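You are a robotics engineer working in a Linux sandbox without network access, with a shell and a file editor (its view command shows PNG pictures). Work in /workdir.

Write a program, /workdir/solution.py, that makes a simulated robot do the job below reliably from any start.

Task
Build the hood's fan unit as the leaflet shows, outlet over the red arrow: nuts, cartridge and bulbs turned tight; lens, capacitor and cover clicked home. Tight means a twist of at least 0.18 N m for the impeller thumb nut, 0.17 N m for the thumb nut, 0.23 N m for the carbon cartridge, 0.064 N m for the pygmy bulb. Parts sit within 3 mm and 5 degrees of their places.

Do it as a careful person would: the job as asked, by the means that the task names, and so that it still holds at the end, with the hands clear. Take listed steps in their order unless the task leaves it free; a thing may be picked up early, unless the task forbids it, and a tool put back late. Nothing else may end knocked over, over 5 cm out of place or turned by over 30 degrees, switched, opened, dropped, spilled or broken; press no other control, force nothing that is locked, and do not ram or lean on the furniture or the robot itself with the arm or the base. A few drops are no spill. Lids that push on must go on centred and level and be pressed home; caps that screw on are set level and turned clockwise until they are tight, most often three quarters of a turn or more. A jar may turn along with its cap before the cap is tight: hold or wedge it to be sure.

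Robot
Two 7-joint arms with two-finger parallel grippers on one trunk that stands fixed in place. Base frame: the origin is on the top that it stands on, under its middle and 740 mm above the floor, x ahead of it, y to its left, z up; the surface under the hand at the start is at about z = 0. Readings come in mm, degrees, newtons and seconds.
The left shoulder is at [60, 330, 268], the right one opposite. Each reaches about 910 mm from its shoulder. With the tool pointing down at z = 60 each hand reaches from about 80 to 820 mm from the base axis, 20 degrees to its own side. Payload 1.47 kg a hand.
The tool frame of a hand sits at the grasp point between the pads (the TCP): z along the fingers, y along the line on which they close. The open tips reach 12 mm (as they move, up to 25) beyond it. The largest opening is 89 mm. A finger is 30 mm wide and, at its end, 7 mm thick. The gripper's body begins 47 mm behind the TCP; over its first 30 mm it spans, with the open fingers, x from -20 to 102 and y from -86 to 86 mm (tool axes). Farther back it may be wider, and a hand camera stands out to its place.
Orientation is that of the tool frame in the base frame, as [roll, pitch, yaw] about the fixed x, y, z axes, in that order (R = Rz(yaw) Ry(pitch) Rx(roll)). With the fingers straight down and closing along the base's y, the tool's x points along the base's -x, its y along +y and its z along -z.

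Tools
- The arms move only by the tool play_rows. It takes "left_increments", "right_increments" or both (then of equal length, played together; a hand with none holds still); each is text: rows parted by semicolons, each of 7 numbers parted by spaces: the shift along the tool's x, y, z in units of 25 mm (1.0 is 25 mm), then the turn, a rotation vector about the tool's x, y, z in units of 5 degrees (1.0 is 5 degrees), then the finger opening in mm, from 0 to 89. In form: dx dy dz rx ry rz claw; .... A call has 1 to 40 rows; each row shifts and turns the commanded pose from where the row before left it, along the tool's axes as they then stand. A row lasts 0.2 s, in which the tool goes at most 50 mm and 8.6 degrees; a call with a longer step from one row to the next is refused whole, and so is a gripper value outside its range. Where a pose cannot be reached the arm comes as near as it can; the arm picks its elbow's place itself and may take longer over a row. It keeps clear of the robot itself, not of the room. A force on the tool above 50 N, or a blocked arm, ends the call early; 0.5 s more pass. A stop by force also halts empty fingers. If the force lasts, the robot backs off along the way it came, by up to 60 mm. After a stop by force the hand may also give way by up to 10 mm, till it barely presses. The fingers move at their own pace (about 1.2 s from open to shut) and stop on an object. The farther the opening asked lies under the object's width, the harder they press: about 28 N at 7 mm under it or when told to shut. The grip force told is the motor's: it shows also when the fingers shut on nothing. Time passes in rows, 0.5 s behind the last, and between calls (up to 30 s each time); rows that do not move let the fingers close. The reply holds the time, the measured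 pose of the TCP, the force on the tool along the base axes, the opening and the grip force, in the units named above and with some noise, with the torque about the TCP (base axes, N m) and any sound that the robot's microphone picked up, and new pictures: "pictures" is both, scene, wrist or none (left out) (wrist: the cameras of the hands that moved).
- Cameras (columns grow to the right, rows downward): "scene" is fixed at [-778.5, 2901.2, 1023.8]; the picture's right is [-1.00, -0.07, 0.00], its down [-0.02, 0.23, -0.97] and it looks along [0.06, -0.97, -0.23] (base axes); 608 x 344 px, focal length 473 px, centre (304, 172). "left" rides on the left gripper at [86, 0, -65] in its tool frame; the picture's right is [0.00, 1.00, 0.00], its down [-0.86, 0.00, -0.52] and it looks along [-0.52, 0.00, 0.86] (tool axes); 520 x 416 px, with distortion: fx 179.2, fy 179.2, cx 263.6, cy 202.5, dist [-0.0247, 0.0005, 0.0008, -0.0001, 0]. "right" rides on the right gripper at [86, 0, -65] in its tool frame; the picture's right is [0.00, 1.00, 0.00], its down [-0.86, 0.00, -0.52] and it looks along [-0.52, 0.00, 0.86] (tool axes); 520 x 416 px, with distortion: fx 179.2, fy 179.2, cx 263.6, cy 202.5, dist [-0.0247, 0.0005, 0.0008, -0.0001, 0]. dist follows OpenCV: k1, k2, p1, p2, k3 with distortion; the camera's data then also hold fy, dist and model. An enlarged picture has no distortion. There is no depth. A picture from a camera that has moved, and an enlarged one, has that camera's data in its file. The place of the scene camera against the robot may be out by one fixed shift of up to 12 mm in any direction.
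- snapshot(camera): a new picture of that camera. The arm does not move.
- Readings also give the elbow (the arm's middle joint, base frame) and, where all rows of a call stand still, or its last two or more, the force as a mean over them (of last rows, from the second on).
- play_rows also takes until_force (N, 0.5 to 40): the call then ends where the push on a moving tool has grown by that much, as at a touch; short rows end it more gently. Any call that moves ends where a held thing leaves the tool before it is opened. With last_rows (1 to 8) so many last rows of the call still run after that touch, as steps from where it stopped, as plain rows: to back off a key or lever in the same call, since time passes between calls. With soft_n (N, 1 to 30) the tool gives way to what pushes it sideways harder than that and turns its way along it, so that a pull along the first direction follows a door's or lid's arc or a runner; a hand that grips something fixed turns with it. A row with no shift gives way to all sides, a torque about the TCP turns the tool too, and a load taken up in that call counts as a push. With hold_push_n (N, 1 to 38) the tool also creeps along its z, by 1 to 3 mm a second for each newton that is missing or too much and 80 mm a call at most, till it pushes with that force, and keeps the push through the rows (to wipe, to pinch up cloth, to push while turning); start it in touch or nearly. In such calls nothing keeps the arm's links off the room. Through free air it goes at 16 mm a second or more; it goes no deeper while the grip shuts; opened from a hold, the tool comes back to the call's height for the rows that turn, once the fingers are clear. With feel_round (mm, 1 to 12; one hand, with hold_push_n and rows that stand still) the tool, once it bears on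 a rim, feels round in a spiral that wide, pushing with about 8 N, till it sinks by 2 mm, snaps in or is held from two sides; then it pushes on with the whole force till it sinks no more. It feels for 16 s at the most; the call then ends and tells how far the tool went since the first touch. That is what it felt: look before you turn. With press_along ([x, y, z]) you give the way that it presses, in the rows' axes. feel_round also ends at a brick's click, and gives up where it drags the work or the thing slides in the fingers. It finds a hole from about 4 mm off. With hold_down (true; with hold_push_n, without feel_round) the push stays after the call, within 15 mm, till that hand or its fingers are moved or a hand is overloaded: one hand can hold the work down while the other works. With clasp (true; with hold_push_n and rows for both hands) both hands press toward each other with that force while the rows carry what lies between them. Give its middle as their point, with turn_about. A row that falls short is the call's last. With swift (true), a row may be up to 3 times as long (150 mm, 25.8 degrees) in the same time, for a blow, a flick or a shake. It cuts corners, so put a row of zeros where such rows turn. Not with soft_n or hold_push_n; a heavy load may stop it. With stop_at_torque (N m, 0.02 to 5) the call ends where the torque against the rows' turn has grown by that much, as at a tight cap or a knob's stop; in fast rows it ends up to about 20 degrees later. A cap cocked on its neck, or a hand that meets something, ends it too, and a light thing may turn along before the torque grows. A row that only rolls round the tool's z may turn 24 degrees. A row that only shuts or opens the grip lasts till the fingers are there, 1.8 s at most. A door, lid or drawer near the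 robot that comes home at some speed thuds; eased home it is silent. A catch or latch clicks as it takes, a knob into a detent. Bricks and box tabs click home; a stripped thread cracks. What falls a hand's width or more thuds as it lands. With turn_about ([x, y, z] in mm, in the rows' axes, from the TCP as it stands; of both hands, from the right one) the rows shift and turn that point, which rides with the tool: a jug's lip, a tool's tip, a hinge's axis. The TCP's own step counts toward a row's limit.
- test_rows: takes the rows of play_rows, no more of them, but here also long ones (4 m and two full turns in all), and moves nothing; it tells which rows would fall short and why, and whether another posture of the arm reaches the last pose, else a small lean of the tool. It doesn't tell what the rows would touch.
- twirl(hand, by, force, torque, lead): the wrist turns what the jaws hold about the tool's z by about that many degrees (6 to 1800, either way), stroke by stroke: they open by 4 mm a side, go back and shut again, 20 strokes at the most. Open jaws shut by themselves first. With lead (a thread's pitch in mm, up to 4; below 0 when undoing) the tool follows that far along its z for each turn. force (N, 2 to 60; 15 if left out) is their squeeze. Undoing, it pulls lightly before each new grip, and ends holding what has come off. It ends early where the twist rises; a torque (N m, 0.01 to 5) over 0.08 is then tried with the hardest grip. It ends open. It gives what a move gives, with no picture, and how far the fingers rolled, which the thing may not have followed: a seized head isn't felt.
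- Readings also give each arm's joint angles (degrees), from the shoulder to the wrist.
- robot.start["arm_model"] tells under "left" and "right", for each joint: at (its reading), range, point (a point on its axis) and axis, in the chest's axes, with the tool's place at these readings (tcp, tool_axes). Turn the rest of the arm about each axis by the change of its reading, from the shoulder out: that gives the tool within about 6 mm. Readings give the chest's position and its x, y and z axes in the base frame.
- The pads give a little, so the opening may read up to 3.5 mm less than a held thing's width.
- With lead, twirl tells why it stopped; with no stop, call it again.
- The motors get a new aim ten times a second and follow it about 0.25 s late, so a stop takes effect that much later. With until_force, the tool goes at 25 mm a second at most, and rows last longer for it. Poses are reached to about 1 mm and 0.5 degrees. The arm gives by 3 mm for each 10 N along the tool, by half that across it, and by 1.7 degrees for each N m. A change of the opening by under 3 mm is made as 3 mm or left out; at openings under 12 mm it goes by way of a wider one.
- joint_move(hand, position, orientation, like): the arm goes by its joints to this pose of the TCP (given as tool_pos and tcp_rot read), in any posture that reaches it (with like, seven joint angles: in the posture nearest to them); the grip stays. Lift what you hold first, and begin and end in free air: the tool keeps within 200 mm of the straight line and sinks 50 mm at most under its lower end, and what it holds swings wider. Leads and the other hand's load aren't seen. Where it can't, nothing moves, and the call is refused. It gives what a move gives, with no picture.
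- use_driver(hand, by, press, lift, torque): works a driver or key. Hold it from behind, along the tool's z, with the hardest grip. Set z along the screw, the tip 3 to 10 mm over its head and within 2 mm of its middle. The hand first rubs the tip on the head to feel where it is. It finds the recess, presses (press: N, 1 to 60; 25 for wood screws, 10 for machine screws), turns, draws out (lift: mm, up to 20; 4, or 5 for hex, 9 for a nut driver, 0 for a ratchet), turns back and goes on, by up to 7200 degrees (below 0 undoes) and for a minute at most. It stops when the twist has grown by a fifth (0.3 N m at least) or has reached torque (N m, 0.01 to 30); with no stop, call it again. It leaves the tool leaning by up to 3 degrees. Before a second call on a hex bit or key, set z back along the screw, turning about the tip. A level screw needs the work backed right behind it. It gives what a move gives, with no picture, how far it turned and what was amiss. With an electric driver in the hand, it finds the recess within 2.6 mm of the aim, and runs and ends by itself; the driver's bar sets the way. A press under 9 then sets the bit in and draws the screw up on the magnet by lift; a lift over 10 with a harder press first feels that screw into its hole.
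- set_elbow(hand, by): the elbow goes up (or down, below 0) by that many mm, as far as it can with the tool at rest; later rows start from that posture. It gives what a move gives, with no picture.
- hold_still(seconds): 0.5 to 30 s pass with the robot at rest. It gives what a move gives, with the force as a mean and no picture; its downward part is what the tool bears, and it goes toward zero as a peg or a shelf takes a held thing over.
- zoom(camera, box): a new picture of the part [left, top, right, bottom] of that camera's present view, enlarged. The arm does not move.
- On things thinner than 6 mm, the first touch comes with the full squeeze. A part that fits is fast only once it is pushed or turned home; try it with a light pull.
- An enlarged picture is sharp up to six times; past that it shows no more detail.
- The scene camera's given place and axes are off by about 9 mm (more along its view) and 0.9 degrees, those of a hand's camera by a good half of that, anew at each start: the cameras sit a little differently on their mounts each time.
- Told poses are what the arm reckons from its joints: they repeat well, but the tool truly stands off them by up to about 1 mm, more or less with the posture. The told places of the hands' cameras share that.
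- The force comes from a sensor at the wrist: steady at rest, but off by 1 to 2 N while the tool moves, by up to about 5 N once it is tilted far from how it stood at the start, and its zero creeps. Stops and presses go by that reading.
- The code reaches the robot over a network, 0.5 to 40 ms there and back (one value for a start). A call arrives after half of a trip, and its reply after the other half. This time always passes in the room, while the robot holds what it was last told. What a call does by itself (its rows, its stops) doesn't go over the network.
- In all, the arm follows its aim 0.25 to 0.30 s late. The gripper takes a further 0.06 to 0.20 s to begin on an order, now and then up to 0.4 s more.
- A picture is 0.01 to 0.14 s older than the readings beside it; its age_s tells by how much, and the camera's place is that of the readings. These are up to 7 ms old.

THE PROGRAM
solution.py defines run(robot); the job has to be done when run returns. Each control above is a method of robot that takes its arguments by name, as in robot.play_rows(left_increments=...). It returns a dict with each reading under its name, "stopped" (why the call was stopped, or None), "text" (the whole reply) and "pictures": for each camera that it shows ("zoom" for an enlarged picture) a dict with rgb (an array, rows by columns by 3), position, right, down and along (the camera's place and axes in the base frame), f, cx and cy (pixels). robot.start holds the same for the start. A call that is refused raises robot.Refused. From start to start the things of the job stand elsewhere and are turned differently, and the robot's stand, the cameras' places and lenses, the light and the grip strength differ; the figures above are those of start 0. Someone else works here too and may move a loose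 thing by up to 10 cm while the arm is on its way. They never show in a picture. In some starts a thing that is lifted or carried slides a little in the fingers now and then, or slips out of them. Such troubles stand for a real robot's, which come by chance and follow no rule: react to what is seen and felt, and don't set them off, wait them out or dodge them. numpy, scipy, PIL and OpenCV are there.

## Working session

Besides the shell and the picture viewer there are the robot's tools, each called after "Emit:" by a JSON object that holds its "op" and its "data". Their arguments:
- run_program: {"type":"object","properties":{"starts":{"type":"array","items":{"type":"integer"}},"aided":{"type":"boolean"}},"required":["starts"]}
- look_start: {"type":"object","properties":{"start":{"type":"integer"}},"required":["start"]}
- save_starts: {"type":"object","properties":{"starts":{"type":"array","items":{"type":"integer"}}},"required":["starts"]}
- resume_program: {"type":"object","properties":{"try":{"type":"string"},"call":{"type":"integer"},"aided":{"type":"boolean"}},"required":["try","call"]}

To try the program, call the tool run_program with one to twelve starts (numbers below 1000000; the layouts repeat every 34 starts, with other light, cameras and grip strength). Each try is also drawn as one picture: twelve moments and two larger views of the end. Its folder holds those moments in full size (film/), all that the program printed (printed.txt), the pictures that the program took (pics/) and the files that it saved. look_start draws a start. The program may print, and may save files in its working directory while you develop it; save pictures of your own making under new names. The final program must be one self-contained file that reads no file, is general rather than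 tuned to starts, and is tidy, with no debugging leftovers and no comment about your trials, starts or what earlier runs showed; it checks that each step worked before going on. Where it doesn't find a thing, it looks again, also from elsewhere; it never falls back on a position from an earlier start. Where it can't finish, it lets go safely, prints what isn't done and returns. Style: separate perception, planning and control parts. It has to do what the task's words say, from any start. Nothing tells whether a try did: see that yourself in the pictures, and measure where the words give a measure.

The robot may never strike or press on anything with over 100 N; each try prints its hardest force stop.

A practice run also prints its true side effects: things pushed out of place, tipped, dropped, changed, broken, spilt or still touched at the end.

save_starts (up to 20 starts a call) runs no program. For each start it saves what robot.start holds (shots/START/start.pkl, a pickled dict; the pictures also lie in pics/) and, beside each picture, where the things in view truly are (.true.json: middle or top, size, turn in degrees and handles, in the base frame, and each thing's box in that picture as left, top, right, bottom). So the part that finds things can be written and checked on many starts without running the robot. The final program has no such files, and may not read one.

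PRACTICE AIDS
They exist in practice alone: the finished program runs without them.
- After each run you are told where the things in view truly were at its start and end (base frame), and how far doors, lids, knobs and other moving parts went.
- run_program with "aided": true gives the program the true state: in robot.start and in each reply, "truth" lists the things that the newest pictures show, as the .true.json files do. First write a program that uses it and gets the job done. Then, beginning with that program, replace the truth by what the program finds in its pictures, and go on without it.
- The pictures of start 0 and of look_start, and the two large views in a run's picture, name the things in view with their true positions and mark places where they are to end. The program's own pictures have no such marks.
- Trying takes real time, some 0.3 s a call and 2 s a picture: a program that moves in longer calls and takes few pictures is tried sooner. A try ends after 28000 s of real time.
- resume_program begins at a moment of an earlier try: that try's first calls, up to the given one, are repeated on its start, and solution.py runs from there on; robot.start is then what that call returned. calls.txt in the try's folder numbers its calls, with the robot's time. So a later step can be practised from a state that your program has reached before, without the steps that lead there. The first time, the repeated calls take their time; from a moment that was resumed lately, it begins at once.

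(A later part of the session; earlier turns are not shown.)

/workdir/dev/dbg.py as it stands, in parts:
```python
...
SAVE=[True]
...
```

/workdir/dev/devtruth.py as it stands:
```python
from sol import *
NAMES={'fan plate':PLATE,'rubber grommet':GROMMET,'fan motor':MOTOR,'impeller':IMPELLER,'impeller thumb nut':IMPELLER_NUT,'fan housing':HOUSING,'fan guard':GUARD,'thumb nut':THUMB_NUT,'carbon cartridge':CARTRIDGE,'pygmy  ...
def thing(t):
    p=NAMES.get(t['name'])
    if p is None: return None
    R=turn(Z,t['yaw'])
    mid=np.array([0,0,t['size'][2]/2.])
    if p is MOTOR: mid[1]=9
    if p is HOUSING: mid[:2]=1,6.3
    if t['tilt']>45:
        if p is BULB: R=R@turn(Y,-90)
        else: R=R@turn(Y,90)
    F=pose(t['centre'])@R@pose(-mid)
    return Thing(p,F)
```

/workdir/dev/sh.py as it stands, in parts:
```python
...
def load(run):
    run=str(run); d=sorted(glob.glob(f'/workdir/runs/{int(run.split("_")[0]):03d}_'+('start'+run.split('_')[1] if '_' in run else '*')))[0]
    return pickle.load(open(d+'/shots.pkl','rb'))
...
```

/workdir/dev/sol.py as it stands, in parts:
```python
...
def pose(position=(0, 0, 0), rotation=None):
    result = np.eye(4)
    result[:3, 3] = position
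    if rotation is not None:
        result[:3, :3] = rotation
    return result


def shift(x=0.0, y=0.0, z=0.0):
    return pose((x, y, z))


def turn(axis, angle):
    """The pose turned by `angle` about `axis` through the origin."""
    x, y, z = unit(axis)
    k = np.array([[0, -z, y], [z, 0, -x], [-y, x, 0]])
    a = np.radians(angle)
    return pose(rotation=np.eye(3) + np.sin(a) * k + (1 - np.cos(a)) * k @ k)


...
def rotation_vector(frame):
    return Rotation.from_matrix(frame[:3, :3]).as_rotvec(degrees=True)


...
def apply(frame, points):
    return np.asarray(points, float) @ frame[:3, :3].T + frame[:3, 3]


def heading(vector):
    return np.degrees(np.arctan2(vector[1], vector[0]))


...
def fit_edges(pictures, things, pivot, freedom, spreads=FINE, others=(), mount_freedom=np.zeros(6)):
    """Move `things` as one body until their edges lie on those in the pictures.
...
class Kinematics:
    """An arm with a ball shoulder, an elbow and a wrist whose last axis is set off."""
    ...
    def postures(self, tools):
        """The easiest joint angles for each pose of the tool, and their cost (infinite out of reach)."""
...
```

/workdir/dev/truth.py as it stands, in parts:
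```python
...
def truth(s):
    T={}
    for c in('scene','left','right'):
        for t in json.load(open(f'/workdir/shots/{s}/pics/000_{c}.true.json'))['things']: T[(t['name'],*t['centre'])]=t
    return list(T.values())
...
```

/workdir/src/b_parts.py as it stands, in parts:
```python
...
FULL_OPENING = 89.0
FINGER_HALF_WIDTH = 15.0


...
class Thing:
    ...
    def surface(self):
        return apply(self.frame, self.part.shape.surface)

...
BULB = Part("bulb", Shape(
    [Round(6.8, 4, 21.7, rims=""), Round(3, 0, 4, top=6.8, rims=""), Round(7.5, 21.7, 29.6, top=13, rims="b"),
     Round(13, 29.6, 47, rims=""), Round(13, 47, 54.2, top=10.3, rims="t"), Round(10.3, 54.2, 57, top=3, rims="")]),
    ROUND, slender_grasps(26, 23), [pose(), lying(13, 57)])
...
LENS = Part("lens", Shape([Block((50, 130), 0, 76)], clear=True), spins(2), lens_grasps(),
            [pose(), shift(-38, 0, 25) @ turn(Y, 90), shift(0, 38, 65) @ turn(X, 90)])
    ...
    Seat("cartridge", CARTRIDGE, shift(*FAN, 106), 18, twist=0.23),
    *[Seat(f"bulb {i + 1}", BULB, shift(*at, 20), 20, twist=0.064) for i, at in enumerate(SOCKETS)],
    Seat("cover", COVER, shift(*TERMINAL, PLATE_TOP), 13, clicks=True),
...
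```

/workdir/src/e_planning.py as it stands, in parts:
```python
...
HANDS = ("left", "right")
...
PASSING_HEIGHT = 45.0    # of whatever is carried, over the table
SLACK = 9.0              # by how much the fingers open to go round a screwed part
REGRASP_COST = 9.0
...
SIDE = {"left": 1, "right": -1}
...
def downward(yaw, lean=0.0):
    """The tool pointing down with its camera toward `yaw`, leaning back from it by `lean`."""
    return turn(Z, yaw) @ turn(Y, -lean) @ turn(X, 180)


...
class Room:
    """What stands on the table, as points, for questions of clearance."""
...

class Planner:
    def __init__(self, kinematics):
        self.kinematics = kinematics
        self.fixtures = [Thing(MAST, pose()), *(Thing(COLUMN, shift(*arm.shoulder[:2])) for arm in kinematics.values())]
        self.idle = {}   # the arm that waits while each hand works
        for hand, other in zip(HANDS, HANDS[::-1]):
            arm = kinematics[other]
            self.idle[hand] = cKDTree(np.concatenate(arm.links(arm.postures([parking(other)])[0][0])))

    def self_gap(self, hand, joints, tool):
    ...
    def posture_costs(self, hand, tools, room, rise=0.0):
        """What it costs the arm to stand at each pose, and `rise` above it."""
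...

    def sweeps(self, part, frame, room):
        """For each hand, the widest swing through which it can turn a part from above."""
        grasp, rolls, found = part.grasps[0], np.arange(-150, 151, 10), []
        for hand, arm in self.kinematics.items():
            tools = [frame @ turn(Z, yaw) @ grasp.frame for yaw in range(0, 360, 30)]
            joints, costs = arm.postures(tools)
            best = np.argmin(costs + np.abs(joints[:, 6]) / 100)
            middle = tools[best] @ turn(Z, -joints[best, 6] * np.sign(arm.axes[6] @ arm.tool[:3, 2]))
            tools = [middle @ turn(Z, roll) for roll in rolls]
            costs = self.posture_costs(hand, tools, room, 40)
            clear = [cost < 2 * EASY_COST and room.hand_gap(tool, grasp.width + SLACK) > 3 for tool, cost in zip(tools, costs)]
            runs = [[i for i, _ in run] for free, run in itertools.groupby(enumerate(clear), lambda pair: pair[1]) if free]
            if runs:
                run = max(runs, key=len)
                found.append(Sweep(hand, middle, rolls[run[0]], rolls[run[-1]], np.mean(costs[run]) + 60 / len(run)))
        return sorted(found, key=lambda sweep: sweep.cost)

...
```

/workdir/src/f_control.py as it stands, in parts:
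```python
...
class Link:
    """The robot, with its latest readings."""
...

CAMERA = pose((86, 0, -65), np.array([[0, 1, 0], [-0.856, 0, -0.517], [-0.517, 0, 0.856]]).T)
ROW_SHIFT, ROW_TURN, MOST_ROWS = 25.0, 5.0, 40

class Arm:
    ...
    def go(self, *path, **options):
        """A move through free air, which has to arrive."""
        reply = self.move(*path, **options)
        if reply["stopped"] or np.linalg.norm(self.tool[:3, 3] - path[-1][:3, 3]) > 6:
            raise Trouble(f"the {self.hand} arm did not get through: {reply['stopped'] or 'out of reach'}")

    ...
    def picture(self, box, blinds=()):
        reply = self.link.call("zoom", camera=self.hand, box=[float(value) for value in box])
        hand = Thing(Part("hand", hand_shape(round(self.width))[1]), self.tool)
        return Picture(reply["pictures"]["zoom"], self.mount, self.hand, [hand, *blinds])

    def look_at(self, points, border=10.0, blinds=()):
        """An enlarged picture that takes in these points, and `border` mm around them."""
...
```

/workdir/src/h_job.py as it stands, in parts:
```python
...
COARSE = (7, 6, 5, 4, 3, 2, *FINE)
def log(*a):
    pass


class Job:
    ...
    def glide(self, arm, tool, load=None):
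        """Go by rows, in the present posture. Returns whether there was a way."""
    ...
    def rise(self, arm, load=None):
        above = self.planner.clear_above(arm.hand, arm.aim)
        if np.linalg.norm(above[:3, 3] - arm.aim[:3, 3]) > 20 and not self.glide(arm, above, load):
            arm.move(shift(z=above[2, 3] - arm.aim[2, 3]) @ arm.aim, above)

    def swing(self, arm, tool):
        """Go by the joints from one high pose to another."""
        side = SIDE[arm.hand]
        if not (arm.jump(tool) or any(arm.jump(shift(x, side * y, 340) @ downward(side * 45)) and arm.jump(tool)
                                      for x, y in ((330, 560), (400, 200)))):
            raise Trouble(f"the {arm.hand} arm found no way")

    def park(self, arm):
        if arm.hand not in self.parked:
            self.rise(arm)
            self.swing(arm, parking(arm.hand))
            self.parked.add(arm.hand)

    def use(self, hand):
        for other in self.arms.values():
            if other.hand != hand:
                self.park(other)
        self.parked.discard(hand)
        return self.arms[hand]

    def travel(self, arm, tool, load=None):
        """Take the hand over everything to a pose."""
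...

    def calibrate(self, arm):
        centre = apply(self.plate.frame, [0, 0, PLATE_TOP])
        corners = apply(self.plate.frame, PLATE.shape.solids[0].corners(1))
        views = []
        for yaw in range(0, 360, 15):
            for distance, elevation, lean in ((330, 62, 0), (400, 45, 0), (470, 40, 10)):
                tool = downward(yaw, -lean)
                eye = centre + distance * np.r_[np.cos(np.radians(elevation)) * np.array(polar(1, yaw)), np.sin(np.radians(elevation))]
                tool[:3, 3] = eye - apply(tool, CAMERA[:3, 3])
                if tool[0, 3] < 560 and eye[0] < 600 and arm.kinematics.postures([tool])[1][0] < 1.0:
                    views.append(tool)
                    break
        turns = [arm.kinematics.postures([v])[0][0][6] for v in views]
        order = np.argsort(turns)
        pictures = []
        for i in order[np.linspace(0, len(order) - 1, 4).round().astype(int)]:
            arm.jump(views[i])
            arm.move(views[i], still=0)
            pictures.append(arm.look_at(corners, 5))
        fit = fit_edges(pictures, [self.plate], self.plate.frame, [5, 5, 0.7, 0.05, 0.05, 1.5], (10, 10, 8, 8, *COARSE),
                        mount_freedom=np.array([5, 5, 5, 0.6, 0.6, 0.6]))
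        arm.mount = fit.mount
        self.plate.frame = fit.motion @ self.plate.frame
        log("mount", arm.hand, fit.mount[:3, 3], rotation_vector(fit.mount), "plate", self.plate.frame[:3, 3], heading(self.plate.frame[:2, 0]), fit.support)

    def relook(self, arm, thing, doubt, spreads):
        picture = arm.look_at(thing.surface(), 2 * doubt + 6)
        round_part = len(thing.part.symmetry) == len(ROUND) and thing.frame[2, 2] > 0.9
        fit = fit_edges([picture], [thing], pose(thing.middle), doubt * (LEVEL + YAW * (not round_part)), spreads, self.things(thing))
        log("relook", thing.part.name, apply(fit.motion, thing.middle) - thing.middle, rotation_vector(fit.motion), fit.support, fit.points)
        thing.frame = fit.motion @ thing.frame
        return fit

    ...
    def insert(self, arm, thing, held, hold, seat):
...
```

View /workdir/v/a.png

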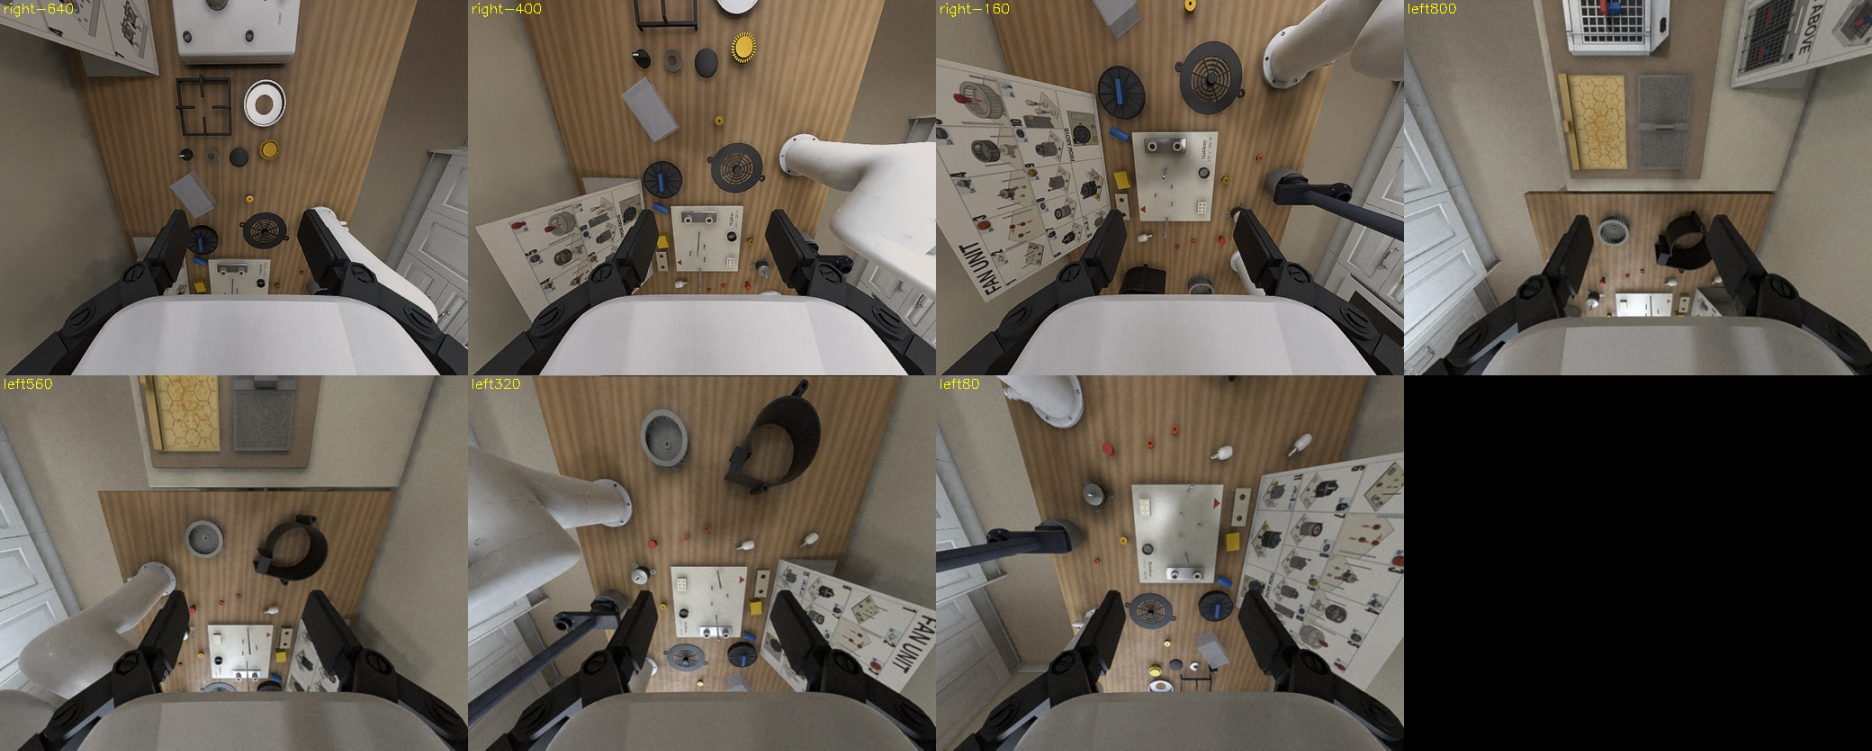

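```bash
cd /workdir && df -h . | tail -1 && du -sh runs && python - <<'E'
import re
p='src/e_planning.py'; s=open(p).read()
s=s.replace('''class Planner:
''','''def viewpoint(hand, x, y, z=SURVEY_HEIGHT):
    """The tool's pose that has the camera at this place, looking down and a little toward the middle."""
    tool = downward(SIDE[hand] * 90, 12)
    return shift(*(np.array([x, y, z]) - apply(tool, CAMERA[:3, 3]))) @ tool


class Planner:
''')
s=s.replace('''SLACK = 9.0 ''','''SURVEY_HEIGHT = 450.0    # of the camera
SURVEY = {"right": (-640, -400, -160), "left": (800, 560, 320, 80)}   # the camera's y at each stop
SLACK = 9.0 ''')
s=s.replace('''    def sweeps(self, part, frame, room):
        """For each hand, the widest swing through which it can turn a part from above."""
        grasp, rolls, found = part.grasps[0], np.arange(-150, 151, 10), []
        for hand, arm in self.kinematics.items():
            tools = [frame @ turn(Z, yaw) @ grasp.frame for yaw in range(0, 360, 30)]
            joints, costs = arm.postures(tools)
            best = np.argmin(costs + np.abs(joints[:, 6]) / 100)
            middle = tools[best] @ turn(Z, -joints[best, 6] * np.sign(arm.axes[6] @ arm.tool[:3, 2]))
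''','''    def wrist_centred(self, hand, tool):
        """The pose rolled about its own z until the wrist is in the middle of its range."""
        arm = self.kinematics[hand]
        tools = [tool @ turn(Z, roll) for roll in range(0, 360, 30)]
        joints, costs = arm.postures(tools)
        best = np.argmin(costs + np.abs(joints[:, 6]) / 100)
        return tools[best] @ turn(Z, -joints[best, 6] * np.sign(arm.axes[6] @ arm.tool[:3, 2]))

    def calibration_views(self, hand, plate, room):
        """Poses over the plate that differ by a roll alone."""
        options = []
        for x, y in itertools.product((-110, 0, 110), (-90, 0, 90)):
            middle = self.wrist_centred(hand, pose(apply(plate.frame, [x, y, 155])) @ downward(0))
            views = [middle @ turn(Z, roll) for roll in (-120, -40, 40, 120)]
            costs = np.minimum(self.posture_costs(hand, views, room, 100), 99)
            options.append((costs.mean() + np.hypot(x, y) / 100, [v for v, c in zip(views, costs) if c < 99]))
        return min(options, key=lambda option: option[0])[1]

    def sweeps(self, part, frame, room):
        """For each hand, the widest swing through which it can turn a part from above."""
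        grasp, rolls, found = part.grasps[0], np.arange(-150, 151, 10), []
        for hand in HANDS:
            middle = self.wrist_centred(hand, frame @ grasp.frame)
''')
open(p,'w').write(s)

p='src/f_control.py'; s=open(p).read()
cam='''CAMERA = pose((86, 0, -65), np.array([[0, 1, 0], [-0.856, 0, -0.517], [-0.517, 0, 0.856]]).T)
'''
s=s.replace(cam,'')
s+='''
    def tiles(self):
        """Four enlarged pictures of all that the camera sees ahead of the hand."""
        step = 0.32 * self.size
        corners = [np.array([self.centre[0] + i * step[0], j * step[1]]) for i in (-1, 0) for j in (0, 1)]
        return [self.picture([*corner, *(corner + step)]) for corner in corners]
'''
open(p,'w').write(s)
p='src/b_parts.py'; s=open(p).read()
s=s.replace('FINGER_HALF_WIDTH = 15.0\n','FINGER_HALF_WIDTH = 15.0\n'+cam)
s=s.replace('shift(*at, 20), 20, twist=0.064','shift(*at, 22.5), 17.5, twist=0.064')
open(p,'w').write(s)

p='src/h_job.py'; s=open(p).read()
a=s.index('    def calibrate(self, arm):'); b=s.index('    def relook(')
s=s[:a]+'''    def survey(self):
        """Pictures of the whole table."""
        pictures = []
        for hand, stops in SURVEY.items():
            arm = self.use(hand)
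            self.rise(arm)
            self.swing(arm, viewpoint(hand, 340, stops[0]))
            for y in stops:
                arm.go(viewpoint(hand, 340, y))
                pictures += arm.tiles()
        return pictures

    def calibrate(self, arm):
        """Find how the camera sits on its mount, from views of the plate."""
        views = self.planner.calibration_views(arm.hand, self.plate, self.room())
        log("views", arm.hand, len(views), views[0][:3, 3])
        self.travel(arm, shift(z=110) @ views[0])
        pictures = [arm.look_at(self.plate.surface(), 10)]
        for view in views:
            if self.glide(arm, view):
                pictures += arm.tiles()
        self.calibration = pictures
        fit = fit_edges(pictures, [self.plate], self.plate.frame, [5, 5, 0.5, 0.1, 0.1, 1.5], (10, 10, 8, 8, *COARSE),
                        mount_freedom=np.array([5, 5, 5, 0.6, 0.6, 0.6]))
        arm.mount = fit.mount
        self.plate.frame = fit.motion @ self.plate.frame
        log("mount", arm.hand, fit.mount[:3, 3], rotation_vector(fit.mount), "plate", self.plate.frame[:3, 3], heading(self.plate.frame[:2, 0]), fit.support)

'''+s[b:]
open(p,'w').write(s)
p='dev/devtruth.py'; s=open(p).read()
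s=s.replace("if p is BULB: R","if p in (BULB,LENS): R")
open(p,'w').write(s)
E
python dev/build.py
cat > solution.py <<'E'
import sys; sys.path.insert(0,'/workdir/dev')
from dbg import *
SAVE[0]=False
ALL=[]
_c=sol.Link.call
def c2(self,tool,**k):
    r=_c(self,tool,**k)
    if r.get('truth'): ALL.append((r.get('clock'),CALLS[0],r['truth']))
    return r
sol.Link.call=c2
def pack(p): return dict(png=cv2.imencode('.png',p.rgb)[1],told=p.told,f=p.focal,c=p.centre,hand=p.hand,tool=p.blinds[0].frame)
def run(robot):
    job=Job(robot)
    first=max(HANDS,key=lambda h:abs(job.arms[h].tool[1,3]))
    job.park(job.arms[first])
    pics=job.survey()
    log('surveyed',job.link.readings['clock'])
    for _,_,T in ALL:
        for t in T:
            if t['name']=='fan plate': job.plate=thing(t)
    job.plate.frame=shift(4,-4)@job.plate.frame@turn(Z,1)
    out=dict(pics=[pack(p) for p in pics],truth=ALL,cal={},mount={},plate={},model=robot.start['arm_model'])
    for h in HANDS:
        job.calibrate(job.use(h)); out['cal'][h]=[pack(p) for p in job.calibration]; out['mount'][h]=job.arms[h].mount; out['plate'][h]=job.plate.frame
        log('t',job.link.readings['clock'])
    pickle.dump(out,open('survey.pkl','wb'))
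E
cd dev; python - <<'E'
import pickle,time
from devtruth import *
from truth import truth
np.set_printoptions(precision=1,suppress=True,linewidth=180)
for s in range(34):
    st=pickle.load(open(f'../shots/{s}/start.pkl','rb'))
    P=Planner({h:Kinematics(st['arm_model'][h],pose(st['chest position'])) for h in HANDS})
    plate=[thing(t) for t in truth(s) if t['name']=='fan plate'][0]
    room=Room(np.concatenate([t.surface() for t in [plate,*P.fixtures]]))
    t0=time.time()
    print(s,plate.frame[:2,3],heading(plate.frame[:2,0]).round(),[(len(v),v[0][:2,3]) for v in (P.calibration_views(h,plate,room) for h in HANDS)],st['left_tool_pos'],st['right_tool_pos'],round(time.time()-t0,1))
E
```

```text
/dev/vda        252G  1.8G   80G   3% /
261M	runs
0 [321. 269.] 1.0 [(4, array([321., 269.])), (4, array([321., 269.]))] [68.1, 730.8, 309.7] [387.8, 55.9, 309.4] 0.4
1 [ 337. -220.] -91.0 [(4, array([ 337., -220.])), (4, array([ 337., -220.]))] [463.1, 10.2, 302.2] [395.0, -507.5, 348.2] 0.4
2 [ 344. -210.] -90.0 [(4, array([ 344., -210.])), (4, array([ 344., -210.]))] [318.2, -35.4, 405.1] [378.7, -517.3, 335.7] 0.4
3 [344. 290.] -90.0 [(4, array([344., 290.])), (4, array([254., 290.]))] [67.6, 730.5, 372.9] [319.2, 31.3, 388.1] 0.3
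4 [ 350. -123.] -91.0 [(4, array([ 350., -123.])), (4, array([ 350., -123.]))] [377.3, 105.8, 398.7] [340.1, -194.2, 350.8] 0.4
5 [328.  -5.] -93.0 [(4, array([328.,  -5.])), (4, array([328.,  -5.]))] [410.4, 290.4, 346.0] [487.4, -91.3, 361.7] 0.3
6 [ 344. -110.] -90.0 [(4, array([ 344., -110.])), (4, array([ 344., -110.]))] [462.9, -9.8, 363.6] [472.9, -418.9, 296.2] 0.4
7 [ 339. -117.] -89.0 [(4, array([ 339., -117.])), (4, array([ 339., -117.]))] [385.3, 70.0, 318.4] [369.9, -278.1, 300.9] 0.4
8 [ 305. -125.] -83.0 [(4, array([ 305., -125.])), (4, array([ 305., -125.]))] [317.3, 45.5, 405.2] [363.4, -286.9, 310.6] 0.4
9 [ 344. -110.] -90.0 [(4, array([ 344., -110.])), (4, array([ 344., -110.]))] [381.4, 89.5, 399.8] [426.9, -267.1, 394.7] 0.4
10 [301.  19.] -95.0 [(4, array([301.,  19.])), (4, array([301.,  19.]))] [350.4, 174.3, 391.3] [372.1, -123.3, 313.0] 0.4
11 [ 323. -228.] -95.0 [(4, array([ 323., -228.])), (4, array([ 323., -228.]))] [319.4, -34.9, 405.3] [211.5, -700.7, 319.0] 0.3
12 [ 252. -198.] -91.0 [(4, array([ 252., -198.])), (4, array([ 252., -198.]))] [319.4, 28.2, 405.2] [437.4, -438.2, 362.1] 0.4
13 [350. -15.] -86.0 [(4, array([350., -15.])), (4, array([350., -15.]))] [377.8, 105.8, 297.1] [346.8, -181.6, 401.6] 0.4
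14 [300. 329.] -91.0 [(4, array([300., 329.])), (4, array([298.1, 219. ]))] [68.2, 730.4, 330.5] [386.0, 62.0, 359.4] 0.3
15 [ 344. -210.] -90.0 [(4, array([ 344., -210.])), (4, array([ 344., -210.]))] [462.1, 21.5, 392.4] [333.6, -377.2, 392.3] 0.4
16 [344. -10.] -90.0 [(4, array([344., -10.])), (4, array([344., -10.]))] [366.7, 137.4, 384.0] [361.6, -150.1, 385.7] 0.4
17 [316. 191.] -93.0 [(4, array([316., 191.])), (4, array([316., 191.]))] [363.9, 527.5, 368.9] [391.9, 8.6, 376.6] 0.3
18 [236.  31.] 179.0 [(4, array([236.,  31.])), (4, array([236.,  31.]))] [382.8, 80.2, 309.9] [381.9, -260.9, 334.7] 0.4
19 [329. 115.] -88.0 [(4, array([329., 115.])), (4, array([329., 115.]))] [429.2, 401.9, 338.8] [462.4, -22.4, 336.6] 0.4
20 [337. 192.] -89.0 [(4, array([337., 192.])), (4, array([337., 192.]))] [459.6, 455.3, 375.2] [388.4, 54.4, 319.9] 0.4
21 [294. 340.] -90.0 [(4, array([294., 340.])), (4, array([294., 230.]))] [186.0, 710.3, 344.9] [388.8, 47.6, 305.8] 0.3
22 [344.  90.] -90.0 [(4, array([344.,  90.])), (4, array([344.,  90.]))] [236.6, 689.7, 353.7] [461.7, -25.4, 324.9] 0.4
23 [293. 244.] -87.0 [(4, array([293., 244.])), (4, array([293., 244.]))] [383.4, 513.4, 304.6] [462.6, 18.4, 349.4] 0.3
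24 [ 292. -204.] -84.0 [(4, array([ 292., -204.])), (4, array([ 292., -204.]))] [318.4, -33.0, 397.3] [358.6, -485.8, 370.3] 0.3
25 [331. -15.] -88.0 [(4, array([331., -15.])), (4, array([331., -15.]))] [428.1, 175.4, 305.8] [371.7, -123.5, 361.3] 0.4
26 [326. 397.] -87.0 [(4, array([326., 397.])), (4, array([241.9, 282.4]))] [67.6, 730.8, 302.4] [384.5, 75.4, 350.7] 0.3
27 [337. 396.] -87.0 [(4, array([337., 396.])), (4, array([252.9, 281.4]))] [398.8, 428.1, 328.4] [390.9, 23.2, 378.3] 0.3
28 [ 324. -119.] -92.0 [(4, array([ 324., -119.])), (4, array([ 324., -119.]))] [526.9, 85.7, 352.2] [347.5, -180.4, 351.4] 0.4
29 [ 254. -219.] -93.0 [(4, array([ 254., -219.])), (4, array([ 343.9, -223.7]))] [391.4, 2.1, 393.8] [342.1, -312.0, 377.0] 0.4
30 [345. 181.] -90.0 [(4, array([345., 181.])), (4, array([345., 181.]))] [386.7, 254.0, 331.6] [383.0, -82.6, 307.3] 0.4
31 [322. 288.] -88.0 [(4, array([322., 288.])), (4, array([325.8, 178.1]))] [384.0, 408.7, 325.2] [315.8, 52.0, 404.9] 0.3
32 [ 280. -232.] -1.0 [(4, array([ 280., -232.])), (4, array([ 280., -232.]))] [384.9, -72.2, 367.7] [370.3, -530.7, 302.4] 0.3
33 [337. 108.] -91.0 [(4, array([337., 108.])), (4, array([337., 108.]))] [373.3, 273.2, 331.4] [461.8, -30.2, 321.3] 0.4
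```

```bash
cd /workdir && sed -i '/first=max/d;/job.park(job.arms\[first\])/d' solution.py
```

```text
(no output)
```

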